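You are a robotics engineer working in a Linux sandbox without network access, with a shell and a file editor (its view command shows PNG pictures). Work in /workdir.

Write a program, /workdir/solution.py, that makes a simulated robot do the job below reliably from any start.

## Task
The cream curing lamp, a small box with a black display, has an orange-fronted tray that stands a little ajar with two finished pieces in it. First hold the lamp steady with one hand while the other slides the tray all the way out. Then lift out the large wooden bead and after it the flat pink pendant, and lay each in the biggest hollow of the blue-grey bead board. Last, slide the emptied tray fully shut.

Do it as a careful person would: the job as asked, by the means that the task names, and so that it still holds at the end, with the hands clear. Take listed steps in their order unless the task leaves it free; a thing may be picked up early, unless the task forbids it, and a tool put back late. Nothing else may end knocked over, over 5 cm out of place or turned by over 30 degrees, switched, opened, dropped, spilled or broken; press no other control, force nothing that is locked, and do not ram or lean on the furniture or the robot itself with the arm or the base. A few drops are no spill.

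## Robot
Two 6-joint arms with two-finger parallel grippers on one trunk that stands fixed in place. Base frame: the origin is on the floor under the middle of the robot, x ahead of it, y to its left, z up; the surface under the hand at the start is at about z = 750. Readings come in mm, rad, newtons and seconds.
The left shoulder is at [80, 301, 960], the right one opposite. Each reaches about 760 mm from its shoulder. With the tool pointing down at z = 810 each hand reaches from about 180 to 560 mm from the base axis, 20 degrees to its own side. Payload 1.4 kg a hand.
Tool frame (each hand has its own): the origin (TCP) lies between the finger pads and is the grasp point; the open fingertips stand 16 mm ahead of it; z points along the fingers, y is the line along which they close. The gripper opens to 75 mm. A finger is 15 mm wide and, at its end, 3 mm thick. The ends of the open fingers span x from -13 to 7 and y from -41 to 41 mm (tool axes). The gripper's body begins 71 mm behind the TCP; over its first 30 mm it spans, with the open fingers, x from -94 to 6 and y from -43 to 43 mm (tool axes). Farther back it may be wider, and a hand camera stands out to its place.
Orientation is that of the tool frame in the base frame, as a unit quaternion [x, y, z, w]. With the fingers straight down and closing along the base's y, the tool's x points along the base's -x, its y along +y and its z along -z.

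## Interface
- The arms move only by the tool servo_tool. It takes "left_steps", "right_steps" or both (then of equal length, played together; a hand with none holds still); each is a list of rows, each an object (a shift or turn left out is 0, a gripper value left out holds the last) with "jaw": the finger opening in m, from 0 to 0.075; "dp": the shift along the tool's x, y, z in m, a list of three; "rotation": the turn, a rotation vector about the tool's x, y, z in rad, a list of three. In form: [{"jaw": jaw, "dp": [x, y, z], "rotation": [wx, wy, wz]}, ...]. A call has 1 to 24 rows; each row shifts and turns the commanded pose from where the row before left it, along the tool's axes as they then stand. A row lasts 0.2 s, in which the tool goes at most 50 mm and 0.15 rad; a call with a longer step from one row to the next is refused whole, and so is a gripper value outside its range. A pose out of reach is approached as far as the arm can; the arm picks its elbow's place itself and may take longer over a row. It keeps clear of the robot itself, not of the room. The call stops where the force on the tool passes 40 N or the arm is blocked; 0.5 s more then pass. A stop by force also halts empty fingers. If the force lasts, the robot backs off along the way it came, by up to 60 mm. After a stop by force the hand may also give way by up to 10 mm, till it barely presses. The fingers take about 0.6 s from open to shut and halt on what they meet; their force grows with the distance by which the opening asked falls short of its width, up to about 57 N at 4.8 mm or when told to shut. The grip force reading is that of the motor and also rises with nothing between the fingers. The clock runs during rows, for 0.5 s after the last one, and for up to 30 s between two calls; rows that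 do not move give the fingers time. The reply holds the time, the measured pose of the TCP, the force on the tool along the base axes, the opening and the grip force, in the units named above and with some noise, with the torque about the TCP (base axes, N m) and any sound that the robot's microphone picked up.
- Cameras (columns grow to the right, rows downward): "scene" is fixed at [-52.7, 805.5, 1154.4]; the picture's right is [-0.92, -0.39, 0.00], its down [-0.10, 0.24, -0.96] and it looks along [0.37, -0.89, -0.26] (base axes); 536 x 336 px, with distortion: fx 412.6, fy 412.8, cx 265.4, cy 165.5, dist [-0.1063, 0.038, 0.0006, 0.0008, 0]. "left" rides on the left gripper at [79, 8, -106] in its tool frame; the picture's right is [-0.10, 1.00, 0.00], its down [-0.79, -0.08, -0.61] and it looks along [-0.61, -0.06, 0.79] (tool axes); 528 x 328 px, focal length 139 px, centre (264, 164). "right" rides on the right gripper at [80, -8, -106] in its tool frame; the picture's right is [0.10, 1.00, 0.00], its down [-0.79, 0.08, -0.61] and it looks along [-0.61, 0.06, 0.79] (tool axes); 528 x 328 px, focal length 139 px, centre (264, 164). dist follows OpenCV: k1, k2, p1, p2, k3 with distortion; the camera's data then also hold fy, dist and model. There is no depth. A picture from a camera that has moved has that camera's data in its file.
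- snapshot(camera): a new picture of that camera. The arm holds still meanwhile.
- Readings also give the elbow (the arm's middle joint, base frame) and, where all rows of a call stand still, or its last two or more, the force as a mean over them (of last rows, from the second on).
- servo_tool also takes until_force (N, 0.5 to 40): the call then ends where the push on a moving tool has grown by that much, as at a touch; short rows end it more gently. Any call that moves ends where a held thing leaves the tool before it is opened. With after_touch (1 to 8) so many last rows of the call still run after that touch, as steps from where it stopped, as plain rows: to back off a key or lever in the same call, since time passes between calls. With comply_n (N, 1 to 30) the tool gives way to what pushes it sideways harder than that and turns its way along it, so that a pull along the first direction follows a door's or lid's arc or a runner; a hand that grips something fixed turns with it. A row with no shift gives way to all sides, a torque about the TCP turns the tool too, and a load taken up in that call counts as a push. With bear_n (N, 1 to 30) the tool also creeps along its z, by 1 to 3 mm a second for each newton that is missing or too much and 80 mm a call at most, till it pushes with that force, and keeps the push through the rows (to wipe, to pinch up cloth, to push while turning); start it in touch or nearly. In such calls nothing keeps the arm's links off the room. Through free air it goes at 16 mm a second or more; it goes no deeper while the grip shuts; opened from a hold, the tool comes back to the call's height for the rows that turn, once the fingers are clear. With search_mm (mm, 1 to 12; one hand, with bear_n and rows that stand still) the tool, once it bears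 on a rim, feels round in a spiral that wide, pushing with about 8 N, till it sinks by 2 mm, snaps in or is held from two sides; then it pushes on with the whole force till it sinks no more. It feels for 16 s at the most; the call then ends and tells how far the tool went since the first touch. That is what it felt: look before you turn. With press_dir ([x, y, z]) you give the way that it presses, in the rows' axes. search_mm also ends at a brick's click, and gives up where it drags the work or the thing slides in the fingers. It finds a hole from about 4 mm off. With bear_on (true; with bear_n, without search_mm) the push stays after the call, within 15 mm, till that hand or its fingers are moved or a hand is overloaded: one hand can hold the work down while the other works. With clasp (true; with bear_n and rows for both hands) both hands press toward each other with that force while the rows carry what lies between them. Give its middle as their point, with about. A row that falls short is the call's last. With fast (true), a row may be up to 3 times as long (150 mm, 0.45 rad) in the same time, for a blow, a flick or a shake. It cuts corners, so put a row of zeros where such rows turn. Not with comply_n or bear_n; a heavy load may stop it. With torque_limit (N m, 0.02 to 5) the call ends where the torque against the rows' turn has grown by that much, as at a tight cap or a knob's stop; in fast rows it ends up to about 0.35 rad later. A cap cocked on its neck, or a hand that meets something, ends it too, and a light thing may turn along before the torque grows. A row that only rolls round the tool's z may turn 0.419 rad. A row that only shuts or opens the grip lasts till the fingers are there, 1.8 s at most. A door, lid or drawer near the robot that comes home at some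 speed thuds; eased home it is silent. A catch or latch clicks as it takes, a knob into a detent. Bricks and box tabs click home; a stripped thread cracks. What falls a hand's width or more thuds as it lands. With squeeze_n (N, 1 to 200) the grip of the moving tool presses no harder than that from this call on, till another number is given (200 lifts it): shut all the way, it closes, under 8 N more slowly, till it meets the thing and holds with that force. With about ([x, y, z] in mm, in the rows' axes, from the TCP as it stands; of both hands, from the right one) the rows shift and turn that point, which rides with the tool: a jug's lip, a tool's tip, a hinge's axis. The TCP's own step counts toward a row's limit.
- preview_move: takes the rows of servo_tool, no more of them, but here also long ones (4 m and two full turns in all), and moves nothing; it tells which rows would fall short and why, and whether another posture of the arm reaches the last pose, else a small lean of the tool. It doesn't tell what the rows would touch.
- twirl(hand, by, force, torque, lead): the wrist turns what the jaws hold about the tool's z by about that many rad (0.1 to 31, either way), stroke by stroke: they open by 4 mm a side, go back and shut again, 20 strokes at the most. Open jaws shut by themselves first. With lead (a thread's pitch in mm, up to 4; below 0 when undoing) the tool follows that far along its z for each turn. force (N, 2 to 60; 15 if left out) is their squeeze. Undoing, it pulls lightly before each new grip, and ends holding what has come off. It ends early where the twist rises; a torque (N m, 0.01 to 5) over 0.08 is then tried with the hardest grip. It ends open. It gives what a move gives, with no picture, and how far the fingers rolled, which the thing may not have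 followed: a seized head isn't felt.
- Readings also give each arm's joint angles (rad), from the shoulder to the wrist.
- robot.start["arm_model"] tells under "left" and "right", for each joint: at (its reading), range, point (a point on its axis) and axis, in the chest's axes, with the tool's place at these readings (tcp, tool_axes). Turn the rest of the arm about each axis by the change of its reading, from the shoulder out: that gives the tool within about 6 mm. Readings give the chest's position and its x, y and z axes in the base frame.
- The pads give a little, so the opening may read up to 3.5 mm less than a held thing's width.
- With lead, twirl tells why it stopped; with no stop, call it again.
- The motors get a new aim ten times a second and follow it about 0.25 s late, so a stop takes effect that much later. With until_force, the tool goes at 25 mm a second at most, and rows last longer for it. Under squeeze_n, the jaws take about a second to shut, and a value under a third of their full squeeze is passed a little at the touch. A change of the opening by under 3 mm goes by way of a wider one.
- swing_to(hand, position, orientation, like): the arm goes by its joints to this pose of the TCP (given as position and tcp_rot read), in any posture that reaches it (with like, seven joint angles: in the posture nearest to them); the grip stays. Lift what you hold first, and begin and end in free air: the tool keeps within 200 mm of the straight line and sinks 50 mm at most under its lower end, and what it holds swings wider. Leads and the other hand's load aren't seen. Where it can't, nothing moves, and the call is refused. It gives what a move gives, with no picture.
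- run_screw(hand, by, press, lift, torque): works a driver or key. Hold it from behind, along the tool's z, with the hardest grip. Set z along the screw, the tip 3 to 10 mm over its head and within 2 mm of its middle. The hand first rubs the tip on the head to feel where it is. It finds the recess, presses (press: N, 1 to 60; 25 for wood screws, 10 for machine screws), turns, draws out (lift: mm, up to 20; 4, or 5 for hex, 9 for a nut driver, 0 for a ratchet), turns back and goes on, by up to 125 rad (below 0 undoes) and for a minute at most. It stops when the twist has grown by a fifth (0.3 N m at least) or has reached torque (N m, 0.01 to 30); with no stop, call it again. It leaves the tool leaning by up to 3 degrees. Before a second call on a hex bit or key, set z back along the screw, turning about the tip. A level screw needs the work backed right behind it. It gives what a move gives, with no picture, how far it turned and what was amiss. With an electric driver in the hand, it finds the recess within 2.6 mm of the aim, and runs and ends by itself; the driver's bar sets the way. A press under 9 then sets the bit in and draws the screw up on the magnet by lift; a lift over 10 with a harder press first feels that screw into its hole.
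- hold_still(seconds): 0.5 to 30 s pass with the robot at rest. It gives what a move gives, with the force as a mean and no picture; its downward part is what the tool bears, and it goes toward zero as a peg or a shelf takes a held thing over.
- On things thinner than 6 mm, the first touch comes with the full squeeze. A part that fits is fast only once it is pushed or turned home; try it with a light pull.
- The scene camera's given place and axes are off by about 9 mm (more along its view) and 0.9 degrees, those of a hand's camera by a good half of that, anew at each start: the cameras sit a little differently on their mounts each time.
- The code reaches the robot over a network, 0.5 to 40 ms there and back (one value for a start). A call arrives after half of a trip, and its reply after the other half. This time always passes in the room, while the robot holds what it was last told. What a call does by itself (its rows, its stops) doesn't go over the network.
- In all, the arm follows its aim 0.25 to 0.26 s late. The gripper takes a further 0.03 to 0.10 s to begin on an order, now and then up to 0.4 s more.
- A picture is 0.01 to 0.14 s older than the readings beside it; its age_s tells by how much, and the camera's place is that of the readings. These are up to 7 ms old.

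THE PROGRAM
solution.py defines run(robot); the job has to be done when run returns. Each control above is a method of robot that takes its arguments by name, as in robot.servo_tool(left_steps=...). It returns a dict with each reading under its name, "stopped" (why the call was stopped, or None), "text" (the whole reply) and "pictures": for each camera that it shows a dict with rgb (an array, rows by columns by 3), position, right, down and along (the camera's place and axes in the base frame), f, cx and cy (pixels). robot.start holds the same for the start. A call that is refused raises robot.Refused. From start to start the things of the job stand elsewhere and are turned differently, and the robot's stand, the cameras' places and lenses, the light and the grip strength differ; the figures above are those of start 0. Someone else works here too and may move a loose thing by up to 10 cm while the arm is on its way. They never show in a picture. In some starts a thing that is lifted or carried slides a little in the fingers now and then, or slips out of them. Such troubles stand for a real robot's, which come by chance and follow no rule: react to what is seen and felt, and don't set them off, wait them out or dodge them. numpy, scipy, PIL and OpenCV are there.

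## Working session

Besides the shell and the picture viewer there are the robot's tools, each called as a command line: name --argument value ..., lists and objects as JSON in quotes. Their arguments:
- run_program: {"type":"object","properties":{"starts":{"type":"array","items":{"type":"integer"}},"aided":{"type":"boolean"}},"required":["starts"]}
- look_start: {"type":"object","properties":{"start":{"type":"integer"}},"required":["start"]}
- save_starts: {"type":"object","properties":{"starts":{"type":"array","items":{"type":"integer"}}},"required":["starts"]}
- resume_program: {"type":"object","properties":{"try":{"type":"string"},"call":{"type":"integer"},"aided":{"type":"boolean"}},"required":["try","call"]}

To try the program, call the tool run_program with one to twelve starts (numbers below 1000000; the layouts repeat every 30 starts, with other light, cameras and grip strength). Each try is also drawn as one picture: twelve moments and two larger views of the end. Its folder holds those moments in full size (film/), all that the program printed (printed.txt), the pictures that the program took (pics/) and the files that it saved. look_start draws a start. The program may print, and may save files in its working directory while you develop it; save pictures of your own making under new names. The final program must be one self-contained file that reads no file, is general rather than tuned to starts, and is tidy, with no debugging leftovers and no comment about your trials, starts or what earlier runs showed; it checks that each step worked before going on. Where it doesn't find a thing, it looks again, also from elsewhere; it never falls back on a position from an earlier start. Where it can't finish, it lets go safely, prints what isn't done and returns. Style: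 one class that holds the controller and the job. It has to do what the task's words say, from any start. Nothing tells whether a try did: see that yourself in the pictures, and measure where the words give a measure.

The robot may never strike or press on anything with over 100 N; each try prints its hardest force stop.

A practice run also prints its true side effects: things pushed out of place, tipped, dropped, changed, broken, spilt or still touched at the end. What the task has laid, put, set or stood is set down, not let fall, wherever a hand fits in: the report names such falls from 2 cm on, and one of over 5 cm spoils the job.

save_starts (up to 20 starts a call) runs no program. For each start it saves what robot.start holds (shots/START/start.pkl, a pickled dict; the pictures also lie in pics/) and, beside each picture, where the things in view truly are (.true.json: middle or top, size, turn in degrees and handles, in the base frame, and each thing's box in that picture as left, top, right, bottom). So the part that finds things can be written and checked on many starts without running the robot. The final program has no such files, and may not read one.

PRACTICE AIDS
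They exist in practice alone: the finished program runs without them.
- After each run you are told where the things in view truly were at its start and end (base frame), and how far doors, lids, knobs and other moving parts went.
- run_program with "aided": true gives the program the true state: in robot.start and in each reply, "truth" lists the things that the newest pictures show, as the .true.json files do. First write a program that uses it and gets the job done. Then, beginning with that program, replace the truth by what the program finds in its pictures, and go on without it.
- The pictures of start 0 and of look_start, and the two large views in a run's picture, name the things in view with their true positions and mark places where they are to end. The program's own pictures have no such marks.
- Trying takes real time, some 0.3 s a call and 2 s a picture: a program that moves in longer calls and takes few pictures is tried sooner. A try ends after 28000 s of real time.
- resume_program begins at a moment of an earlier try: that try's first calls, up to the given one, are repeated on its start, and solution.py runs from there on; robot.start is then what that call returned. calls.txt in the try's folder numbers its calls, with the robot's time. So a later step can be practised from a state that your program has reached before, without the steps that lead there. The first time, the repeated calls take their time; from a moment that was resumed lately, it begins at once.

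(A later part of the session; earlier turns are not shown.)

```bash
cd /workdir; ls; ls runs | tail -12; cat final.sh mk.sh br.sh; wc -l src/*
```

```text
__pycache__
ba.py
base.py
br.sh
cam.py
crop.py
dev.py
e1.py
e10.py
e11.py
e2.py
e3.py
e4.py
e5.py
e6.py
e7.py
e8.py
e9.py
e_tmp.py
ed.py
fake.py
fb.py
final.sh
final_v1.py
final_v2.py
fit.py
fk.sh
g.py
kin.py
m1.py
m2.py
m3.py
m4.py
m5.py
mk.sh
mont.py
offline.py
pc.sh
pics
plot.py
probe1.py
res.sh
runs
sh.sh
shots
solution.py
src
src_bak1
src_bak10
src_bak2
src_bak3
src_bak4
src_bak5
src_bak6
src_bak7
src_bak8
src_bak9
start0
t.py
t1.py
t10.py
t11.py
t12.py
t13.py
t14.py
t15.py
t16.py
t17.py
t18.py
t19.py
t1b.py
t2.py
t20.py
t21.py
t22.py
t23.py
t24.py
t25.py
t26.py
t27.py
t28.py
t29.py
t3.py
t30.py
t31.py
t32.py
t33.py
t34.py
t35.py
t36.py
t37.py
t38.py
t39.py
t4.py
t40.py
t41.py
t42.py
t43.py
t44.py
t45.py
t46.py
t47.py
t48.py
t49.py
t5.py
t50.py
t51.py
t52.py
t53.py
t54.py
t55.py
t56.py
t57.py
t58.py
t59.py
t6.py
t60.py
t61.py
t62.py
t63.py
t64.py
t65.py
t66.py
t67.py
t68.py
t69.py
t7.py
t70.py
t71.py
t72.py
t73.py
t74.py
t75.py
t76.py
t8.py
t80.py
t81.py
t82.py
t83.py
t9.py
tab.py
065_start354
065_start355
065_start356
065_start357
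065_start358
065_start359
066_start177
066_start314
066_start321
066_start323
066_start327
066_start353
cat src/[a-z]_*.py | grep -v '#DEV$' | python3 -c "
import sys,re
s=sys.stdin.read()
s=re.sub(r'\n\n\n+(    [#d])',r'\n\n\1',s)
s=re.sub(r'\n\n\n\n+','\n\n\n',s)
sys.stdout.write(s)" > solution.py
python3 -m py_compile solution.py && wc -l solution.py
cat src/[a-y]_*.py dev.py $1 > solution.py; python3 -m py_compile solution.py
# run, from log index, to log index
grep -v " see \|lower \|bend\|relay\|steady" runs/$1/dev.txt | sed "s/ \['.*//; s/miss(lamp axes)/m/" | awk -v a=$2 -v b=$3 '{ if (match($0,/^\[[0-9]+/)) i=substr($0,2,RLENGTH-1)+0; if (i>=a && i<=b) print }' | cut -c1-150
   68 src/a_head.py
  200 src/b_geom.py
  320 src/c_vision.py
  273 src/d_est.py
  229 src/e_move.py
  270 src/f_tray.py
  339 src/g_piece.py
    4 src/z_tail.py
 1703 total
```

```bash
cd /workdir; cp -r src src_bak11; cat src/a_head.py src/e_move.py
```

```text
"""Open the curing lamp's tray, lay its bead and pendant in the bead board, and shut it again.

Known outlines (fingers, lamp, board) are fitted to the pictures.  A Kalman filter turns these
fits into the places of the lamp and the board and into the errors of joints and camera mounts.
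Hand poses come from a random search over reach and clearance.  Units are mm and rad.
"""
from types import SimpleNamespace

import cv2
import numpy as np
from scipy.ndimage import gaussian_filter1d, map_coordinates
from scipy.spatial.transform import Rotation

DEG = np.pi / 180
TABLE = 750.0
HANDS = ("left", "right")
OTHER = {"left": "right", "right": "left"}
JOINTS = [0, 1, 3, 4, 5, 6]

# The beam that carries the arms, and the post that it sits on.
BEAM = np.array([[-90.0, -440.0, 788.0], [152.0, 440.0, 854.0]])
POST = np.array([[-45.0, -40.0, 0.0], [45.0, 40.0, 1600.0]])

# Lamp frame: on the table under the lamp's middle; the tray slides out along -y.
LAMP_TOP = 79.0
DISPLAY_FRAME = (-50.35, 6.39, -43.34, -16.54)
DISPLAY = (-46.37, 2.33, -39.27, -20.73)
LAMP_MARKS = [(-22.0, -30.0, LAMP_TOP + 1), (40.0, -30.0, LAMP_TOP + 1), (0.0, 40.0, LAMP_TOP + 1)]
START_KEY = (40.0, -30.0, 9.16)
SCREWS = [(x, y, 3.9) for x in (-63.05, 63.05) for y in (-48.0, 48.0)]
LAMP_BODY = np.array([[-75.0, -60.0, 0.0], [75.0, 60.0, LAMP_TOP]])
PANEL = np.array([[-64.2, -64.16, 11.8], [64.2, -60.84, 57.1]])
KNOB = np.array([[-8.0, -85.0, 26.0], [8.0, -64.0, 42.0]])
PAN = np.array([[-57.0, -61.0, 11.0], [57.0, 45.0, 20.0]])
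PAN_FLOOR = (-52.0, 52.0, -55.0, 43.0)
TRAY_FLOOR = 14.0
TRAY_STROKE = 95.0

# Board frame: on the table under the board's middle; the hollows lie toward +y.
BOARD_TOP = 15.0
BOARD = (-135.0, 135.0, -93.5, 93.5)
BIG_HOLLOW = (-58.5, 58.5, -1.4, 77.9)
SMALL_HOLLOWS = [(*x, *y) for x in ((-119.5, -63.0), (63.0, 119.5)) for y in ((-1.0, 40.1), (44.7, 86.0))]
GROOVES = (-122.0, 122.0, -74.2, -21.3)
HOLLOW_FLOOR = 4.0
BIG_FLOOR = (-54.5, 54.5, 13.8, 75.8)
TOPS = {"lamp": LAMP_TOP, "board": BOARD_TOP}

# Width; height and radius of the coloured part; how far above its rest the fingertips aim to grip it.
PIECES = {"bead": SimpleNamespace(width=19.0, middle=7.0, radius=9.2, lift=4.0),
          "pendant": SimpleNamespace(width=27.0, middle=4.0, radius=11.7, lift=0.5)}

# Height of the fingertips on the way from place to place: above the lamp and the jars.
TRANSIT = TABLE + 108.0
# Where a hand camera sees best, past its fingers: the angle downward from its axis.
SIGHT = -0.47
# With the elbow bent by less than this, the forearm is slow to follow its motor.
STRETCHED = 0.7
HOOK_JAW = 40.0
SQUEEZE = 12.0
LEANS = np.linspace(-0.2, 0.6, 9)
# A plan that costs more than this is out of reach or too tight.
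COST_LIMIT = 12.0
HOLD_LIMIT = 6.0

# Slices of the filter's state.
STATE = {"left joints": slice(0, 6), "right joints": slice(6, 12), "left": slice(12, 18),
         "right": slice(18, 24), "scene": slice(24, 30), "lamp": slice(30, 36), "board": slice(36, 42)}

    # ------------------------------------------------------------ moving

    def follow(self, hand, path, jaw=None, lead=1.0):
        """Run through joint angles, leading each joint by that share of the lag that its friction causes."""
        arm, q = self.arms[hand], self.joints[hand]
        if self.command[hand] is None:
            self.take_command(hand)
        drag, sag = joint_lags(arm, q)
        side = self.sides[hand]
        extra = np.clip(self.command[hand] - q - sag - side * drag, -drag, drag)
        aim, rows = forward(arm, self.command[hand])[0], []
        for target in np.asarray(path) - self.offsets(hand):
            drag, sag = joint_lags(arm, target)
            turned = np.clip(side + 4 * (target - q) / drag, -1, 1)
            extra = extra * np.exp(-np.abs(target - q) / (15 * DEG) - 0.35 * np.abs(turned - side))
            creep = abs(target[2] - q[2]) / 0.025 * (min(target[2], q[2]) < STRETCHED)
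            side, q = turned * lead, target
            lag = sag + side * drag + extra * lead
            goal = forward(arm, q + lag)[0]
            step = twist_between(aim, goal)
            for left in range(int(max(np.linalg.norm(step[:3]) / 48, np.linalg.norm(step[3:]) / 0.145, creep)) + 1, 0, -1):
                step = twist_between(aim, goal) / left
                rows.append({"dp": (step[:3] / 1000).tolist(), "rotation": step[3:].tolist()})
                aim = aim @ from_twist(step)
        before = self.joints[hand], self.command[hand], self.sides[hand]  #DEV
        if jaw is not None and not self.holds(hand):
            rows[0]["jaw"] = jaw / 1000
        self.command[hand] = None
        for first in range(0, len(rows), 24):
            reply = self.call("servo_tool", **{hand + "_steps": rows[first:first + 24]})
            if reply["stopped"]:
                raise RuntimeError(f"the {hand} hand was stopped: {reply['stopped']}")
            if "out of reach" in reply["text"]:
                self.margin += 0.0 if "other arm" in reply["text"] else 8.0
                if np.linalg.norm(self.miss(hand, forward(arm, path[-1])[0])) > 15:
                    raise RuntimeError(f"the {hand} arm could not follow its way")
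                return
        self.command[hand], self.sides[hand] = q + lag, side
        self.note4(hand, before, np.asarray(path) - self.offsets(hand), lead < 1)  #DEV

    def take_command(self, hand):
        """Set the arm's commanded pose, unknown at the start and after a stop, to a known one."""
        q = self.joints[hand]
        here = forward(self.arms[hand], q)[0]
        try:
            self.call("swing_to", hand=hand, position=here[:3, 3].tolist(), like=np.insert(q, 2, 0.0).tolist(),
                      orientation=Rotation.from_matrix(here[:3, :3]).as_quat().tolist())
        except self.robot.Refused as refusal:
            print(f"The {hand} arm goes on from its measured pose: {refusal}")
        self.command[hand], self.sides[hand] = q, np.zeros(6)

    def relax(self, hand):
        """Lead the joints by less than their friction, so that the hand stays where it is and presses on nothing."""
        self.follow(hand, [self.angles(hand)], lead=0.4)

    def holds(self, hand):
        return self.held is not None and self.held.hand == hand

    def miss(self, hand, goal):
        """The way from the fingertips to where the goal has them."""
        return carry(goal, TIP) - carry(self.tool(hand), TIP)

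    def move(self, hand, goal, step=20.0, tolerance=None, jaw=None):
        """Go straight to a pose in rows of the given length; then correct till it is met within the tolerance."""
        for _ in range(6 if tolerance else 1):
            here = self.tool(hand)
            way = twist_between(here, goal)
            shares = eased(max(np.linalg.norm(way[:3]) / step, np.linalg.norm(way[3:]) / 0.1))
            poses = np.array([here @ from_twist(way * share) for share in shares])
            path, short = inverse(self.arms[hand], poses, np.tile(self.angles(hand), (len(poses), 1)), 0.03)
            if short.max() > 5:
                raise RuntimeError(f"the {hand} hand cannot reach its goal")
            self.follow(hand, path, jaw)
            jaw = None
            if tolerance and np.linalg.norm(self.miss(hand, goal)) < tolerance:
                break
        if tolerance and np.linalg.norm(self.miss(hand, goal)) > tolerance + 5:
            self.command[hand] = None
            raise RuntimeError(f"the {hand} hand does not settle at its goal")

    def rise(self, hand):
        """Lift the hand to the transit height: straight up, or drawing in if the arm is too short for that."""
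        here, arm = self.tool(hand), self.arms[hand]
        way = TRANSIT - carry(here, TIP)[2]
        if way > 8:
            goals = pose(*np.outer(arm.base - here[:2, 3], [0, 0.03, 0.06, 0.1])) @ raised(here)
            short = inverse(arm, goals, np.tile(self.angles(hand), (len(goals), 1)), 0.03)[1]
            self.move(hand, goals[np.argmax(short < 2)], min(12, way / 6))

    def go(self, hand, goal, jaw=None):
        """Go by the joints to a pose at transit height or above, on a way that bends round the other arm."""
        def path(bend, shares):
            return start + (end - start) * shares[:, None] + bend[..., None, :] * np.sin(np.pi * shares)[:, None]

        def cost(*bend):
            bend = np.stack(bend, -1)
            q = path(bend, np.linspace(0, 1, 16)[1:-1])
            spheres = arm_spheres(arm, q)
            lowest = np.minimum((spheres[..., 2] - ARM_RADII).min(-1), carry(forward(arm, q)[0], TIP)[..., 2])
            total = crowding(arm_gap(spheres, other) - 10, 40) + crowding(self.frame_gap(hand, q), self.margin)
            total += crowding(lowest - TRANSIT + 30, 25) + crowding(np.minimum(q - arm.limits[0], arm.limits[1] - q).min(-1), 0.04)
            return (total.mean(-1) + total.max(-1)) / 2 + (bend ** 2).sum(-1)

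        self.rise(hand)
        arm, start = self.arms[hand], self.angles(hand)
        end, short = inverse(arm, goal, margin=0.05)
        if short > 5:
            raise RuntimeError(f"the {hand} hand cannot reach its goal")
        other, bend = arm_spheres(self.arms[OTHER[hand]], self.angles(OTHER[hand])), np.zeros(6)
        total = cost(*bend)
        if total > 0.3:
            widest = np.array([0.5, 0.7, 0.7, 0.4, 0.01, 0.8])
            other_bend, other_total = self.search(cost, -widest, widest, 300)
            self.say('bend', hand, total, other_total, other_bend)  #DEV
            if other_total < total:
                bend, total = other_bend, other_total
        if total > COST_LIMIT:
            raise RuntimeError(f"the {hand} hand has no free way to its goal")
        q = path(bend, np.linspace(0, 1, 40))
        lengths = (np.linalg.norm(np.diff(points, axis=0), axis=1).sum() for points in (forward(arm, q)[0][:, :3, 3] / 40, q / 0.13))
        self.follow(hand, path(bend, eased(max(lengths) + 1)), jaw)
        if np.linalg.norm(self.miss(hand, goal)) > 25:
            self.command[hand] = None
            raise RuntimeError(f"the {hand} hand fell short of its goal")

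    def park(self, hand):
        """Tuck the hand in at its own side, high above the table."""
        x, y = self.arms[hand].base
        goal = tool_pose(x + 190, y + 120 * np.sign(y), TABLE + 230, 0.56 * np.sign(y), 0.15)
        if np.linalg.norm(self.miss(hand, goal)) > 20:
            self.go(hand, goal, jaw=75)

    def grip(self, hand, jaw, **options):
        """Open or shut the fingers; false if that was cut short."""
        return not self.call("servo_tool", **{hand + "_steps": [{"jaw": min(jaw, 75) / 1000}]}, **options)["stopped"]

    # ------------------------------------------------------------ planning

    def search(self, cost, low, high, count=800):
        """The parameters between low and high that cost least, and their cost."""
        low, high = np.array(low, float), np.array(high, float)
        trials = self.rng.uniform(low, high, (count, len(low)))
        costs = cost(*trials.T)
        for spread in (0.15, 0.1, 0.06, 0.04, 0.02):
            best = np.argsort(costs)[:12]
            more = np.repeat(trials[best], 12, 0)
            more = np.clip(more + spread * (high - low) * self.rng.normal(size=more.shape), low, high)
            trials, costs = np.r_[trials[best], more], np.r_[costs[best], cost(*more.T)]
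        return trials[costs.argmin()], costs.min()

    def frame_gap(self, hand, q):
        """How far the hand stays outside the room that the robot keeps round its beam, post and shoulder."""
        arm = self.arms[hand]
        tool = forward(arm, q)[0]
        centres, radii = carry(tool, HAND_SPHERES[:, :3]), HAND_SPHERES[:, 3]
        shoulder = np.hypot(np.linalg.norm(centres[..., :2] - arm.base, axis=-1), np.maximum(centres[..., 2] - 1000, 0))
        body = np.min([box_distance(centres, BEAM) - 10, box_distance(centres, POST) - 10, shoulder - 48], 0) - radii
        fingers = box_distance(carry(tool, finger_points(75, 6).reshape(-1, 3)), BEAM) - 8
        return np.minimum(body.min(-1), fingers.min(-1))

    def lamp_gap(self, points, radii, travel):
        """Least distance of spheres from the lamp's body, and from the tray's front."""
        points = local(self.frame("lamp"), points)
        front = np.minimum(box_distance(points, slid(PANEL, travel)), box_distance(points, slid(KNOB, travel), 5))
        return (box_distance(points, LAMP_BODY, 6) - radii).min(-1), (front - radii).min(-1)

    def strain(self, hand, goal, travel=None, other=None):
        """Cost of tool poses for reach and for the room round the hand's body and camera."""
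        q, short = inverse(self.arms[hand], goal, margin=0.09)
        spheres = arm_spheres(self.arms[hand], q)
        cost = np.where(short > 0.5, COST_LIMIT + short, 0)
        cost += 5 * np.maximum(0.9 - q[..., 2], 0) ** 2 + 25 * np.maximum(STRETCHED - q[..., 2], 0) ** 2
        cost += crowding(self.frame_gap(hand, q), self.margin)
        cost += 0.3 * crowding((spheres[..., 2] - ARM_RADII).min(-1) - TABLE, 70)
        if travel is not None:
            cost += crowding(np.minimum(*self.lamp_gap(spheres, ARM_RADII, travel)), 12)
        if other is not None:
            gap = arm_gap(spheres, other)
            cost += crowding(gap + 15, 80) + 0.5 * crowding(gap - 20, 20)
        return cost

    def hidden(self, point, eyes):
        """Whether the beam, the lamp or the tray's front hides a point from the eyes."""
        hidden = behind_box(point, eyes, BEAM)
        if "lamp" in self.found:
            point, eyes = local(self.frame("lamp"), point), local(self.frame("lamp"), eyes)
            for box in (LAMP_BODY, slid(PANEL, self.travel)):
                grown = box + [[-12, -12, 0], [12, 12, 0]]
                hidden |= behind_box(point, eyes, grown if box_distance(point, grown) > 0 else box - [0, 0, 1])
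        return hidden

    def blindness(self, hand, tools, points):
        """Cost of tool poses for each of the points that the hand's camera would not show."""
        eyes = tools @ self.mounts[hand]
        total = 0.0
        for point in points:
            right, down, ahead = np.einsum("...i,...ij->j...", point - eyes[..., :3, 3], eyes[..., :3, :3])
            off = np.maximum(np.abs(np.arctan2(down, ahead) - SIGHT) - 0.3, np.abs(np.arctan2(right, ahead)) - 0.9)
            total += np.maximum(np.clip(off / 0.12, 0, 1), self.hidden(point, eyes[..., :3, 3]))
        return total / len(points)

    def look_at(self, hands, points, distance, avoid=()):
        """Take a picture of some points from about that distance, from as steeply above as one of the hands can."""
        def goal(x, y, z, yaw, lean):
            return tool_pose(middle[0] + x, middle[1] + y, z, yaw, lean)

        def cost(*v):
            tool = goal(*v)
            eye = tool @ self.mounts[hand]
            ray = middle - eye[:, :3, 3]
            right, down, ahead = np.einsum("ni,nij->jn", ray, eye[:, :3, :3])
            length = np.linalg.norm(ray, axis=1)
            total = 25 * (np.arctan2(down, ahead) - SIGHT) ** 2 + 6 * np.arctan2(right, ahead) ** 2
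            total += 12 * np.log(length / distance) ** 2 + 3 * np.arccos(-ray[:, 2] / length) ** 2
            total += 0.1 * (3 - np.einsum("nij,ij->n", tool[:, :3, :3], self.tool(hand)[:3, :3]))
            for earlier in avoid:
                total += 4 * np.exp(-((eye[:, :3, 3] - earlier) ** 2).sum(1) / 90 ** 2)
            return total + 6 * self.blindness(hand, tool, points) + self.strain(hand, tool)

        middle = np.mean(points, 0)
        options = {}
        for hand in hands:
            best, total = self.search(cost, (-260, -260, TRANSIT, -np.pi, -0.15), (200, 260, TABLE + 300, np.pi, 0.6))
            options[hand] = total + 0.003 * np.linalg.norm(self.miss(hand, goal(*best))), goal(*best)
        hand = min(options, key=lambda hand: options[hand][0])
        self.park(OTHER[hand])
        self.go(hand, options[hand][1], jaw=75)
        return self.snapshot(hand)
```

```bash
cd /workdir; cat src/f_tray.py
```

```text
    # ------------------------------------------------------------ finding the lamp and the board

    def free_hands(self):
        return [hand for hand in HANDS if not self.holds(hand)]

    def survey(self, thing):
        """Search the table for the lamp or the board, first where a picture hinted at it."""
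        spots = [(430, 100), (450, -160), (300, -350), (560, 180), (560, -20), (300, 330), (500, -380), (300, 0)]
        spots.sort(key=lambda spot: spot[1] * (1 if thing == "board" else -1))
        eyes = []
        for spot in spots + spots[:4]:
            if thing in self.found:
                return
            score, hint = max(self.hints[thing], key=lambda hint: hint[0], default=(0, None))
            self.hints[thing].clear()
            point = hint if score > 8 and len(eyes) % 3 < 2 else np.array([*spot, TABLE])
            view = self.look_at(self.free_hands(), [point], 340, eyes)
            eyes.append(self.eye(view)[:3, 3])
            self.observe(view, thing)
        if thing not in self.found:
            raise RuntimeError(f"the {thing} was not found")

    def inspect(self, thing, hands=None):
        """Measure the board, or the lamp and its tray, from close by; look from elsewhere if need be; the last view."""
        eyes = []
        for distance in (215, 280, 340, 240):
            self.survey(thing)
            front = [(x, PANEL[0, 1] - self.travel - 1, z) for x, z in ((-55, 56), (0, 40), (55, 56))]
            marks = LAMP_MARKS + front if thing == "lamp" else [(0, 15, BOARD_TOP)]
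            view = self.look_at(hands or self.free_hands(), carry(self.frame(thing), marks),
                                distance + 40 * (thing == "board"), eyes)
            eyes.append(self.eye(view)[:3, 3])
            fit = self.observe(view, thing)
            if fit and fit.sure and (thing == "board" or fit.travel is not None or hands):
                return view
            if not fit and len(eyes) == 3:
                self.found.discard(thing)
        raise RuntimeError(f"the {thing} was not seen clearly")

    def find_things(self):
        views = [self.make_view(camera, picture) for camera, picture in self.first_pictures.items()]
        self.first_pictures = {}
        for thing in ("lamp", "board"):
            for view in views:
                self.observe(view, thing)
        self.inspect("board")
        # Both hands work at the lamp, so both cameras have to have seen it.
        for hand in ("right", "left"):
            self.inspect("lamp", [hand])
        return True

    def stays(self, thing, hand):
        """Check by a new picture that the lamp or the board still stands where the plan has it; that view."""
        marks = np.array([[-60, 0, 0], [60, 0, 0]])
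        before = carry(self.frame(thing), marks)
        view = next((view for view in map(self.snapshot, (hand, "scene", OTHER[hand])) if self.observe(view, thing)), None)
        if view is None:
            raise RuntimeError(f"the {thing} is not to be seen where it was")
        if np.linalg.norm(carry(self.frame(thing), marks) - before, axis=1).max() > 15:
            raise RuntimeError(f"the {thing} is no longer where it was")
        return view

    # ------------------------------------------------------------ the tray

    def hook_poses(self, v, travel):
        """Poses in which one finger dips in behind the tray's front, and has drawn it all the way out."""
        x, gap, yaw, lean, tilt, swing = v
        point = (TIP[0], np.sign(np.cos(yaw)) * HOOK_JAW / 2, TIP[2])
        point = np.broadcast_arrays(*point)
        inside = tool_pose(x, PANEL[1, 1] - travel + gap, 47, yaw, lean, tilt, point)
        outside = tool_pose(x, PANEL[1, 1] - TRAY_STROKE, 47, yaw, lean, tilt + swing, point)
        # A tilted finger meets the front's top edge before its tip does.
        outside[..., 1, 3] += np.maximum(0, 10 * outside[..., 1, 2] / -outside[..., 2, 2])
        return self.frame("lamp") @ inside, self.frame("lamp") @ outside

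    def plan_hold(self, hand, tools):
        """How a hand best presses on the lamp (in its frame) while the other works at these tool poses, and the cost."""
        def hold(x, y, yaw, lean, tilt):
            return tool_pose(x, y, LAMP_TOP + TIP_RADIUS, yaw, lean, tilt)

        def cost(x, y, *turns):
            tool = self.frame("lamp") @ hold(x, y, *turns)
            total = (x ** 2 + (y - 20) ** 2) / 50 ** 2 + 5 * slant(tool) ** 2
            total += crowding(np.hypot(x - START_KEY[0], y - START_KEY[1]) - 20, 20)
            return total + np.maximum(self.strain(hand, tool, self.travel, swept),
                                      self.strain(hand, raised(tool, TRANSIT + 10), None, swept))

        worker = self.arms[OTHER[hand]]
        swept = arm_spheres(worker, inverse(worker, np.r_[tools, raised(tools)])[0])
        best, total = self.search(cost, (-58, -8, -np.pi, -0.3, -0.55), (58, 43, np.pi, 0.6, 0.55))
        return hold(*best), total

    def plan_opening(self):
        """Choose the hand that pulls, its hook, and where and how the other presses on the lamp."""
        travel, plans = self.travel, []
        fingers = finger_points(HOOK_JAW).reshape(-1, 3)

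        def cost(*v):
            inside, outside = self.hook_poses(v, travel)
            total = 0.5 * (v[0] / 40) ** 2 + 4 * (v[2] - heading) ** 2 + 2 * v[3] ** 2 + 6 * v[4] ** 2 + 3 * v[5] ** 2
            gap = np.min([self.lamp_gap(carry(pose(z=up) @ inside, fingers), 0, travel) for up in (0, 8, 25)], (0, 1))
            total += crowding(gap, 5) + 0.1 * crowding(gap, 8)
            return total + np.max([self.strain(hand, inside, travel), self.strain(hand, outside, TRAY_STROKE),
                                   *(self.strain(hand, raised(end)) for end in (inside, outside))], 0)

        for hand in HANDS:
            for heading in (0, np.pi):
                hook, total = self.search(cost, (-42, 2, heading - 0.4, -0.2, -0.3, -0.3),
                                          (42, max(min(travel - 4, 14), 3), heading + 0.4, 0.55, 0.3, 0.3))
                if total < COST_LIMIT:
                    hold, more = self.plan_hold(OTHER[hand], np.array(self.hook_poses(hook, travel)))
                    plans.append(SimpleNamespace(cost=total + more, puller=hand, holder=OTHER[hand], hook=hook, hold=hold))
        if not plans:
            raise RuntimeError("the tray is out of reach")
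        return min(plans, key=lambda plan: plan.cost)

    def poise(self, hand, hold):
        """Bring the shut fingertips just above their place on the lamp's top."""
        self.go(hand, raised(self.frame("lamp") @ hold, TRANSIT + 10), jaw=75)
        self.stays("lamp", hand)
        self.grip(hand, 0)
        self.move(hand, pose(z=14) @ self.frame("lamp") @ hold, 10, tolerance=3)
        return True

    def hold_lamp(self, hand, hold, depth):
        """Press on the lamp by aiming that far below its top.  It creeps under a load, so holds are kept short."""
        goal = self.frame("lamp") @ hold
        self.move(hand, pose(z=-depth) @ goal, 4)
        self.note2('hold', hand, goal)  #DEV
        if abs(self.miss(hand, goal)[2]) > 6:
            raise RuntimeError("the hand does not rest on the lamp")
        return True

    def poise_beside(self, hand, grasp):
        """Poise a hand over the lamp if there is room beside the other hand's grasp; its hold, or None."""
        hold, cost = self.plan_hold(hand, grasp[None])
        self.say('steady', hand, cost, hold[:3, 3], slant(hold))  #DEV
        if not (cost < HOLD_LIMIT and self.attempt(self.poise, hand, hold)):
            hold = None
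            self.park(hand)
        self.observe(self.snapshot(OTHER[hand]), "lamp", search=False)
        return hold

    def push_on(self, hand, goal, way, lag):
        """Slide the tray to the goal, and aim ever farther beyond till its stop holds the fingers back by that lag."""
        self.move(hand, goal, 5)
        for beyond in lag + np.array([3.5, 6.5, 9.5]):
            aim = pose(*(way * beyond)) @ goal
            self.move(hand, aim, 1.3)
            self.note2('leaned', hand, goal)  #DEV
            if lag < self.miss(hand, aim) @ way < beyond + 4:
                break

    def pull_tray(self):
        """Hold the lamp with one hand, and draw the tray out with a finger of the other."""
        plan = self.plan_opening()
        self.say('plan', plan.cost, plan.puller, plan.hook, plan.hold[:3, 3], slant(plan.hold))  #DEV
        hand = plan.puller
        self.park(hand)
        self.poise(plan.holder, plan.hold)
        self.go(hand, raised(self.hook_poses(plan.hook, self.travel)[0]), jaw=HOOK_JAW)
        self.stays("lamp", hand)
        self.move(hand, pose(z=32) @ self.hook_poses(plan.hook, self.travel)[0], 12)
        self.observe(self.snapshot(hand), "lamp", search=False)
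        inside, outside = self.hook_poses(plan.hook, self.travel)
        self.move(hand, pose(z=22) @ inside, 6, tolerance=2)
        self.hold_lamp(plan.holder, plan.hold, 12)
        self.move(hand, inside, 5)
        self.note2('hook', hand, inside)  #DEV
        if np.linalg.norm(self.miss(hand, inside)) > 7:
            raise RuntimeError("the finger did not get in behind the tray's front")
        way = -self.frame("lamp")[:3, 1]
        under_way = inside @ from_twist(twist_between(inside, outside) * min(0.8, 24 / (TRAY_STROKE - self.travel)))
        self.slid_from.append(self.travel)
        self.move(hand, under_way, 4)
        self.note2('under way', hand, under_way)  #DEV
        if self.miss(hand, under_way) @ way > 10:
            self.relax(hand)
            raise RuntimeError("the tray does not slide")
        self.push_on(hand, outside, way, 5.0)
        self.travel = TRAY_STROKE
        self.move(hand, pose(*(-6 * way)) @ outside, 3)
        self.rise(plan.holder)
        self.note2('let go', hand, outside)  #DEV
        self.rise(hand)
        self.park(plan.holder)

    def try_slide(self, slide):
        """Slide the tray, unless it has twice refused to move on from where it stands."""
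        self.stuck = sum(abs(self.travel - earlier) < 2 for earlier in self.slid_from) > 1
        if not self.stuck:
            slide()

    def open_tray(self):
        """Pull the tray out unless it is seen to be; true in that case."""
        self.inspect("lamp")
        if self.travel > TRAY_STROKE - 2.5:
            return True
        self.try_slide(self.pull_tray)
        return False

    def push_pose(self, x, z, yaw, lean, tilt, travel):
        """The shut fingers against the outside of the tray's front, in the lamp's frame."""
        tool = tool_pose(x, 0, z, yaw, lean, tilt)
        points = carry(tool, finger_points(0, 30).reshape(-1, 3))
        before = (points[..., 2] < PANEL[1, 2] + 1) & (np.abs(points[..., 0]) < PANEL[1, 0] + 1)
        tool[..., 1, 3] += PANEL[0, 1] - travel - np.where(before, points[..., 1], -99).max(-1)
        return tool

    def plan_shutting(self):
        lamp, travel, plans = self.frame("lamp"), self.travel, []
        fingers = finger_points(0, 30).reshape(-1, 3)

        def ends(x, z, yaw, lean, tilt, more_lean, more_tilt):
            return self.push_pose(x, z, yaw, lean + more_lean, tilt + more_tilt, travel), self.push_pose(x, z, yaw, lean, tilt, 0)

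        def cost(*v):
            out, shut = ends(*v)
            total = (v[0] / 60) ** 2 + 2 * slant(shut) ** 2 + 3 * (v[5] ** 2 + v[6] ** 2) + ((v[1] - 38) / 15) ** 2
            points = carry(shut, fingers)
            shielded = (points[..., 2] < PANEL[1, 2] + 6) & (np.abs(points[..., 0]) < PANEL[1, 0] + 1)
            total += crowding(np.where(shielded, 99, box_distance(points, LAMP_BODY, 6)).min(1), 7)
            total += ((PANEL[0, 1] - carry(shut, TIP)[:, 1]) / 12) ** 2
            total += 3 * self.blindness(hand, raised(lamp @ pose(y=-14) @ out), carry(lamp, LAMP_MARKS))
            for tool, at in ((out, travel), (shut, 0)):
                total += crowding(box_distance(carry(tool, fingers), slid(KNOB, at)).min(1), 6)
            return total + np.max([self.strain(hand, lamp @ pose(y=-14) @ out, travel), self.strain(hand, lamp @ shut, 0),
                                   *(self.strain(hand, raised(lamp @ pose(y=-14) @ end)) for end in (out, shut))], 0)

        for hand in HANDS:
            v, total = self.search(cost, (-48, 30, -np.pi, -0.25, -0.45, -0.3, -0.3), (48, 46, np.pi, 0.5, 0.45, 0.3, 0.3))
            plans.append((total, hand, *ends(*v)))
            self.say('shut plan', total, hand, v)  #DEV
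        total, *plan = min(plans, key=lambda plan: plan[0])
        if total > 1.5 * COST_LIMIT:
            raise RuntimeError("the tray's front is out of reach")
        return plan

    def push_tray(self):
        """Ease the tray home with the shut fingers."""
        hand, out, shut = self.plan_shutting()
        self.park(OTHER[hand])
        clear = pose(y=-14)
        self.go(hand, raised(self.frame("lamp") @ clear @ out), jaw=75)
        self.stays("lamp", hand)
        lamp = self.frame("lamp")
        self.grip(hand, 0)
        self.move(hand, pose(z=36) @ lamp @ clear @ out, 12, tolerance=4)
        self.move(hand, lamp @ clear @ out, 8)
        self.note2('front', hand, lamp @ clear @ out)  #DEV
        if self.miss(hand, lamp @ clear @ out)[2] < -8:
            raise RuntimeError("the fingers did not get down before the tray's front")
        self.slid_from.append(self.travel)
        self.travel = 0.0
        self.push_on(hand, lamp @ shut, lamp[:3, 1], 2.5)
        self.move(hand, lamp @ clear @ shut, 5)
        self.rise(hand)

    def shut_tray(self):
        """Push the tray in unless it is seen to be shut; true in that case."""
        self.inspect("lamp")
        if self.travel < 1.5:
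            return True
        self.try_slide(self.push_tray)
        return False

    def note2(self, *a): pass  #DEV
    def say(self, *a): pass  #DEV
    def note4(self, *a): pass  #DEV
```

```bash
cd /workdir; cat src/g_piece.py src/z_tail.py
```

```text
    # ------------------------------------------------------------ the pieces

    def in_tray(self):
        return resting("tray", "lamp", 0, -10 - self.travel, TRAY_FLOOR)

    def see_other(self, view, name):
        """Keep track of the piece that is not the named one, which may have shifted on what it lies on."""
        for other in set(PIECES) - {name}:
            last = self.pieces.get(other, self.in_tray())
            place = self.see_piece(view, other, self.where(last), 90)
            if place and place.on == last.on and place.thing in view.fitted:
                self.pieces[other] = place

    def look_for(self, name, around, distance, radius, eyes):
        """Look at a place from a new side; where the piece lies if it shows within the radius, else None."""
        view = self.look_at(self.free_hands(), [self.where(around) + [0, 0, 4]], distance, eyes)
        eyes.append(self.eye(view)[:3, 3])
        for thing in ("lamp", "board"):
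            self.observe(view, thing, search=thing == around.thing)
        self.see_other(view, name)
        place = self.see_piece(view, name, self.where(around), radius)
        if place and place.on == "table":
            place.room = self.table_room(view, self.where(place), 150, PIECES[name].width + 3)
        return place

    def find_piece(self, name):
        """Look for a piece where it was last, then in the tray and the hollow, then farther and farther round."""
        last, eyes = self.pieces.get(name, self.in_tray()), []
        place = self.look_for(name, last, 200, 70, eyes)
        x, y, _ = self.where(last)
        rings = [(x + out * np.cos(angle), y + out * np.sin(angle)) for out in (150, 320) for angle in np.arange(6) * 60 * DEG]
        for around in [last, self.in_tray(), resting("big hollow", "board", 0, 45, HOLLOW_FLOOR)] + [
                resting("table", "table", x, y, 0) for x, y in rings if 150 < x < 750 and abs(y) < 650]:
            if place is None:
                glimpse = self.look_for(name, around, 270, 200, eyes)
                place = glimpse and self.look_for(name, glimpse, 200, 25, [])
        if place is None:
            self.vain_searches += 1
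            self.stuck = self.vain_searches > 2
            raise RuntimeError(f"the {name} was not found")
        self.pieces[name] = place
        return place

    def grasp(self, place, yaw, lean, lift=0.0):
        """The tool with its fingertips on either side of a place, so far above what the piece rests on."""
        x, y, z = self.where(place)
        return tool_pose(x, y, z + TIP_RADIUS + lift, yaw, lean)

    def finger_room(self, name, place, points):
        """Least distance of finger points from all that stands higher than a place."""
        gaps = [np.full(points.shape[:-2], 99.0)]
        if place.on != "lamp top":
            gaps += self.lamp_gap(points, 0, self.travel)
        if place.on == "tray":
            there = local(self.frame("lamp"), points)
            inside = -box_distance(there, slid(block(PAN_FLOOR, -99, 99), self.travel))
            gaps.append(np.maximum(inside, there[..., 2] - PAN[1, 2]).min(-1))
        if place.on in ("big hollow", "small hollow", "table"):
            there = local(self.frame("board"), points)
            inside = [-box_distance(there, block(area, -99, 99)) for area in [BIG_HOLLOW, *SMALL_HOLLOWS]]
            gaps.append(np.max([box_distance(there, block(BOARD, 0, BOARD_TOP)), *inside], 0).min(-1))
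        for other in set(self.pieces) - {name}:
            centre = self.where(self.pieces[other]) + [0, 0, 4]
            gaps.append(np.linalg.norm(points - centre, axis=-1).min(-1) - PIECES[other].width / 2)
        return np.min(gaps, 0)

    def grasps(self, hand, name, places):
        """The ways for a hand to have a piece between its fingers at the places: the best heading for each lean."""
        found = []
        for place in places:
            point = self.where(place)
            x, y = point[:2] - self.arms[hand].base
            turns = np.arange(-110, 111, 10)[:, None] * DEG
            yaws = np.arctan2(y, x) + turns
            goal = self.grasp(place, yaws, LEANS)
            cost = np.maximum(self.strain(hand, goal, self.travel), self.strain(hand, raised(goal)))
            cost += 1.5 * LEANS ** 2 + 0.2 * turns ** 2
            fingers = carry(goal, finger_points(PIECES[name].width + 16).reshape(-1, 3))
            room = self.finger_room(name, place, fingers)
            cost += 0.35 * crowding(np.maximum(room, 0), 8) + 0.6 * np.maximum(-room, 0)
            if place.room:
                cost += 0.3 * crowding(np.maximum(place.room(fingers), fingers[..., 2] - TABLE - 55).min(-1), 25)
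            for above in (raised(goal), pose(z=34) @ goal):
                eyes = (above @ self.mounts[hand])[..., :3, 3]
                cost += 0.7 * self.hidden(point + [0, 0, 4], eyes) + 1.5 * self.veiled(name, place, eyes)
            if place.loop is not None:
                loop = self.frame(place.thing)[:3, :2] @ [np.cos(place.loop), np.sin(place.loop)]
                cost += 35 * np.maximum(np.abs(goal[..., :3, 1] @ loop) - 0.7, 0) ** 2
            for closing in self.failed_grasps:
                cost += 1.5 * (goal[..., :3, 1] @ closing) ** 12
            found += [SimpleNamespace(cost=cost[k, j], hand=hand, place=place, yaw=yaws[k, 0], lean=LEANS[j])
                      for j, k in enumerate(cost.argmin(0)) if cost[k, j] < COST_LIMIT]
        return found

    def is_free(self, name, place, room):
        """Whether the other piece is at least that far from a place."""
        return all(np.linalg.norm(self.where(place) - self.where(self.pieces[other])) > room for other in set(self.pieces) - {name})

    def hollow_places(self, name):
        """Places on the big hollow's floor that leave room for, or are clear of, the other piece."""
        spots = [(-30, 44), (-20, 44), (20, 44), (30, 44), (-8, 40), (8, 40), (-38, 32), (38, 56), (38, 32), (-38, 56)]
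        places = [resting("big hollow", "board", x, y, HOLLOW_FLOOR) for x, y in spots]
        return [place for place in places if self.is_free(name, place, 35)][:4]

    def clearance(self, points):
        """How far spots of the table lie from the lamp and the board, and from where the table might end."""
        boxes = {"lamp": LAMP_BODY + [[0, -25 - self.travel, 0], [0, 0, 0]], "board": block(BOARD, 0, BOARD_TOP)}
        gaps = [box_distance(local(self.frame(thing), points), box) for thing, box in boxes.items()]
        # Glare can make the floor look like the table, so keep to what lies between and beyond these two.
        feet = np.vstack([carry(self.frame(thing), [(x, y, 0) for x in box[:, 0] for y in box[:, 1]])[:, :2]
                          for thing, box in dict(boxes, lamp=LAMP_BODY).items()])
        hull = cv2.convexHull(np.float32(np.r_[feet, feet + [300, 0]]))
        return np.min([*gaps, [60 + cv2.pointPolygonTest(hull, point, True) for point in points[:, :2].tolist()]], 0)

    def relay_places(self):
        """Bare spots of the table that both hands reach."""
        middle, places, eyes = np.array([430.0, 0.0, TABLE]), [], []
        points = middle + np.mgrid[-180:151:10, -170:171:10, 0:1].reshape(3, -1).T
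        reach = np.max([np.linalg.norm(points[:, :2] - arm.base, axis=1) for arm in self.arms.values()], 0)
        while len(places) < 4 and len(eyes) < 3:
            view = self.look_at(self.free_hands(), [middle], 330, eyes)
            eyes.append(self.eye(view)[:3, 3])
            self.observe(view, "lamp", search=False)
            table_room = self.table_room(view, middle, 300)
            room = np.minimum(table_room(points), self.clearance(points))
            score = np.where(room > 32, np.minimum(room, 70) - 0.3 * np.maximum(reach, 490), -np.inf)
            while len(places) < 8 and np.isfinite(score.max()):
                best = score.argmax()
                places.append(resting("table", "table", *points[best, :2], 0))
                places[-1].room, places[-1].cost = table_room, 0.6 * crowding(room[best], 70)
                score[np.linalg.norm(points - points[best], axis=1) < 45] = -np.inf
        return places

    def pair(self, picks, lays):
        """The cheapest pick and lay that one hand can join without tilting the piece much; its cost is infinite if none can."""
        pairs = [SimpleNamespace(cost=pick.cost + lay.cost + 12 * (pick.lean - lay.lean) ** 2, pick=pick, lay=lay)
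                 for pick in picks for lay in lays if pick.hand == lay.hand and abs(pick.lean - lay.lean) < 0.45]
        return min(pairs, key=lambda pair: pair.cost, default=SimpleNamespace(cost=np.inf, pick=None, lay=None))

    def plan_carry(self, name):
        """How to pick a piece up, and the spot of the table for a change of hands if no hand serves both ends well."""
        place = self.pieces[name]
        picks = [pick for hand in HANDS for pick in self.grasps(hand, name, [place])]
        lays = [lay for hand in HANDS for lay in self.grasps(hand, name, self.hollow_places(name))]
        # A touch on the tray rocks the light lamp and tugs at its cord, so the other hand needs room to steady it.
        for pick in picks if place.on == "tray" else []:
            hold = self.plan_hold(OTHER[pick.hand], self.grasp(place, pick.yaw, pick.lean)[None])[1]
            pick.cost += hold / 2 if hold < HOLD_LIMIT - 1 else COST_LIMIT
        direct = self.pair(picks, lays)
        plans = [(direct.cost, direct.pick, [])]
        if direct.pick is None or direct.pick.cost > 0.75 * COST_LIMIT and place.on == "tray":
            for spot in self.relay_places():
                there = [grasp for hand in HANDS for grasp in self.grasps(hand, name, [spot])]
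                for hand in HANDS:
                    first = self.pair([pick for pick in picks if pick.hand == hand], there)
                    second = self.pair(there, [lay for lay in lays if lay.hand != hand])
                    plans.append((first.cost + second.cost + spot.cost, first.pick, [spot]))
                    if np.isfinite(first.cost + second.cost): self.say('relay', hand, spot.at, spot.cost, first.cost, second.cost)  #DEV
        cost, pick, relay = min(plans, key=lambda plan: plan[0])
        if np.isinf(cost):
            raise RuntimeError(f"no hand can bring the {name} to the hollow")
        self.say('carry', pick.hand, cost, pick.cost, pick.lean, relay and relay[0].at)  #DEV
        return pick, relay

    def aim_anew(self, name, pick):
        """Correct a pick by a new picture of the hand's own camera; true if that shows the piece."""
        view, before = self.snapshot(pick.hand), self.where(pick.place)
        if pick.place.thing != "table":
            self.observe(view, pick.place.thing, search=False)
        eye, plane = self.eye(view), pose(*before) @ pose(z=PIECES[name].middle)
        sight = (plane[:3, 3] - eye[:3, 3]) / np.linalg.norm(plane[:3, 3] - eye[:3, 3])
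        place = self.see_piece(view, name, before, 24)
        colour, valid, _ = plan_view(view, np.linalg.solve(eye, plane), PIECES[name].radius, 1.5, view.channels[name])
        hidden = self.hidden(plane[:3, 3], eye[:3, 3]) or self.veiled(name, pick.place, eye[:3, 3])
        if place is None and (hidden or np.mean((colour > 0.15) | ~valid) > 0.3):
            return False
        if place is None or np.linalg.norm(self.where(place) - before) > 14:
            raise RuntimeError(f"the {name} is no longer where it was")
        # A flat view tells less of the distance along it.
        along = sight * [1, 1, 0] / np.hypot(*sight[:2])
        doubt = max(1 - 2 * sight[2] ** 2, 0) * along * ((self.where(place) - before) @ along)
        place.at -= doubt @ self.frame(place.thing)[:3, :3]
        place.room = pick.place.room
        self.pieces[name] = pick.place = place
        return True

    def lower(self, hand, goal, lift):
        """Come down in shrinking steps to so far above a goal, and rest there without pressing."""
        self.move(hand, pose(z=lift + 6) @ goal, 4)
        for _ in range(3):
            if -self.miss(hand, goal)[2] > lift + 1.0:
                self.move(hand, pose(z=lift) @ goal, 1.5)
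                self.note2('lower', hand, goal)  #DEV
        self.relax(hand)

    def note_try(self, way):
        """Remember how the fingers are turned, so that another heading is chosen should this one fail."""
        self.failed_grasps = self.failed_grasps[-3:] + [self.grasp(way.place, way.yaw, way.lean)[:3, 1]]

    def pick_up(self, name):
        pick, relay = self.plan_carry(name)
        hand, piece = pick.hand, PIECES[name]
        self.note_try(pick)
        self.park(OTHER[hand])
        self.go(hand, raised(self.grasp(pick.place, pick.yaw, pick.lean)), jaw=75)
        if not self.aim_anew(name, pick) and pick.place.thing != "table":
            self.stays(pick.place.thing, hand)
        in_tray = pick.place.on == "tray"
        hold = self.poise_beside(OTHER[hand], self.grasp(pick.place, pick.yaw, pick.lean)) if in_tray else None
        self.move(hand, self.grasp(pick.place, pick.yaw, pick.lean, 36), 12, jaw=piece.width + 16)
        self.aim_anew(name, pick)
        self.move(hand, self.grasp(pick.place, pick.yaw, pick.lean, 20), 6, tolerance=2)
        # Grip higher if the lamp is not steadied, and lower after a miss.
        steady = not in_tray or hold is not None and self.attempt(self.hold_lamp, OTHER[hand], hold, 8)
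        lift = piece.lift + 0.7 * (not steady) - (len(self.failed_grasps) - 1) * (2.0 if pick.place.on == "table" else 0.8)
        goal = self.grasp(pick.place, pick.yaw, pick.lean)
        self.lower(hand, goal, lift)
        self.note2('pick', hand, goal)  #DEV
        self.laid.discard(name)
        shut = self.grip(hand, 0, squeeze_n=SQUEEZE)
        self.note2('gripped', hand, goal)  #DEV
        if not (shut and 0.55 * piece.width < self.jaws[hand] < piece.width + 8):
            self.grip(hand, piece.width + 16)
            raise RuntimeError(f"the fingers missed the {name}")
        self.failed_grasps = []
        self.held = SimpleNamespace(name=name, hand=hand, lean=pick.lean, cost=0.0, elsewhere=relay or [pick.place],
                                    lift=np.clip(-self.miss(hand, goal)[2], 0, 6), leeway=7.0)
        self.move(hand, self.grasp(pick.place, pick.yaw, pick.lean, 20), 5)
        self.rise(OTHER[hand])
        self.note2('let go', hand, goal)  #DEV
        self.rise(hand)
        self.check_hold()
        self.park(OTHER[hand])

    def check_hold(self):
        """If the fingers have shut on nothing, note that the piece has fallen from where the hand is."""
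        held = self.held
        if held and self.jaws[held.hand] < 0.4 * PIECES[held.name].width:
            x, y, _ = carry(self.tool(held.hand), TIP)
            self.pieces[held.name] = self.resting_place([x, y, TABLE + 999], [x, y, TABLE], held.name)
            self.held, self.failed_grasps = None, []
            raise RuntimeError(f"the {held.name} slipped out of the fingers")

    def lay_down(self, places):
        """Set the held piece down at one of the places; false if the hand reaches none of them."""
        name, hand = self.held.name, self.held.hand
        lay = self.pair([self.held], self.grasps(hand, name, places)).lay
        if lay is None:
            return False
        self.note_try(lay)
        self.park(OTHER[hand])
        self.go(hand, raised(self.grasp(lay.place, lay.yaw, lay.lean)))
        if lay.place.thing != "table":
            self.see_other(self.stays(lay.place.thing, hand), name)
        self.move(hand, self.grasp(lay.place, lay.yaw, lay.lean, 36), 12)
        view = self.snapshot(hand)
        if lay.place.thing != "table" and not self.observe(view, lay.place.thing, search=False):
            # Little of an outline shows from close by, so make sure from higher up that nothing has been moved.
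            self.rise(hand)
            view = self.stays(lay.place.thing, hand)
            self.move(hand, self.grasp(lay.place, lay.yaw, lay.lean, 36), 12)
        self.see_other(view, name)
        if not self.is_free(name, lay.place, 28):
            raise RuntimeError(f"the place for the {name} is taken")
        self.move(hand, self.grasp(lay.place, lay.yaw, lay.lean, 20), 6, tolerance=2.5)
        goal = self.grasp(lay.place, lay.yaw, lay.lean)
        self.lower(hand, goal, self.held.lift)
        self.note2('lay', hand, goal)  #DEV
        self.check_hold()
        # The height of bare table is known less well than that of a thing in view.
        if -self.miss(hand, goal)[2] > self.held.lift + self.held.leeway + 7 * (lay.place.on == "table"):
            self.held.leeway += 4
            raise RuntimeError(f"the {name} has come down on something")
        self.grip(hand, PIECES[name].width + 12)
        self.pieces[name], self.held, self.failed_grasps = lay.place, None, []
        self.laid.add(name)
        self.move(hand, pose(z=20) @ goal, 6)
        self.rise(hand)
        return True

    def bring(self, name):
        """Take a piece toward the big hollow unless it has been laid there and is seen there; true in that case."""
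        if self.held is None:
            place = self.find_piece(name)
            if name in self.laid and place.on == "big hollow" and within(BIG_FLOOR, *place.at[:2], -4):
                return True
            self.pick_up(name)
        else:
            self.see_other(self.inspect("board"), name)
        if not self.lay_down(self.hollow_places(name)) and not self.lay_down(self.held.elsewhere):
            raise RuntimeError(f"there is nowhere to set the {name} down")
        return False

    def let_go(self):
        """Set a piece that is still held down where it came from or on bare table; true once the hands are empty."""
        return self.held is None or self.lay_down(self.held.elsewhere + self.relay_places())

    # ------------------------------------------------------------ the job

    def recover(self):
        """After a trouble, let the arms come to rest, lift both hands clear and take command of them afresh."""
        self.call("hold_still", seconds=1.5)
        self.attempt(self.check_hold)
        for hand in HANDS:
            self.attempt(self.rise, hand)
        self.command = dict.fromkeys(HANDS)

    def attempt(self, action, *arguments):
        """The action's result, or None after a trouble, which is told."""
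        try:
            return action(*arguments)
        except (RuntimeError, ValueError, self.robot.Refused) as trouble:
            print(f"Trouble: {trouble}.")
            return None

    def achieve(self, tries, step, *arguments):
        """Repeat a step, which looks first and acts if it must, till it finds its aim met."""
        for _ in range(tries):
            met = self.attempt(step, *arguments)
            if met:
                return True
            if met is None:
                self.recover()
            if self.stuck:
                break
        return False

    def run(self):
        steps = [("find the lamp and the board", 2, self.find_things), ("slide the tray out", 6, self.open_tray),
                 ("lay the bead in the big hollow", 12, self.bring, "bead"),
                 ("lay the pendant in the big hollow", 12, self.bring, "pendant"), ("shut the tray", 6, self.shut_tray),
                 *((f"see that the {name} still lies in the big hollow", 6, self.bring, name) for name in PIECES)]
        while steps and self.achieve(*steps[0][1:]):
            steps.pop(0)
        self.achieve(4, self.let_go)
        for hand in HANDS:
            self.attempt(self.park, hand)
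        print("Not done: " + "; ".join(step[0] for step in steps) + "." if steps else "The job is done.")


def run(robot):
    TrayJob(robot).run()
```

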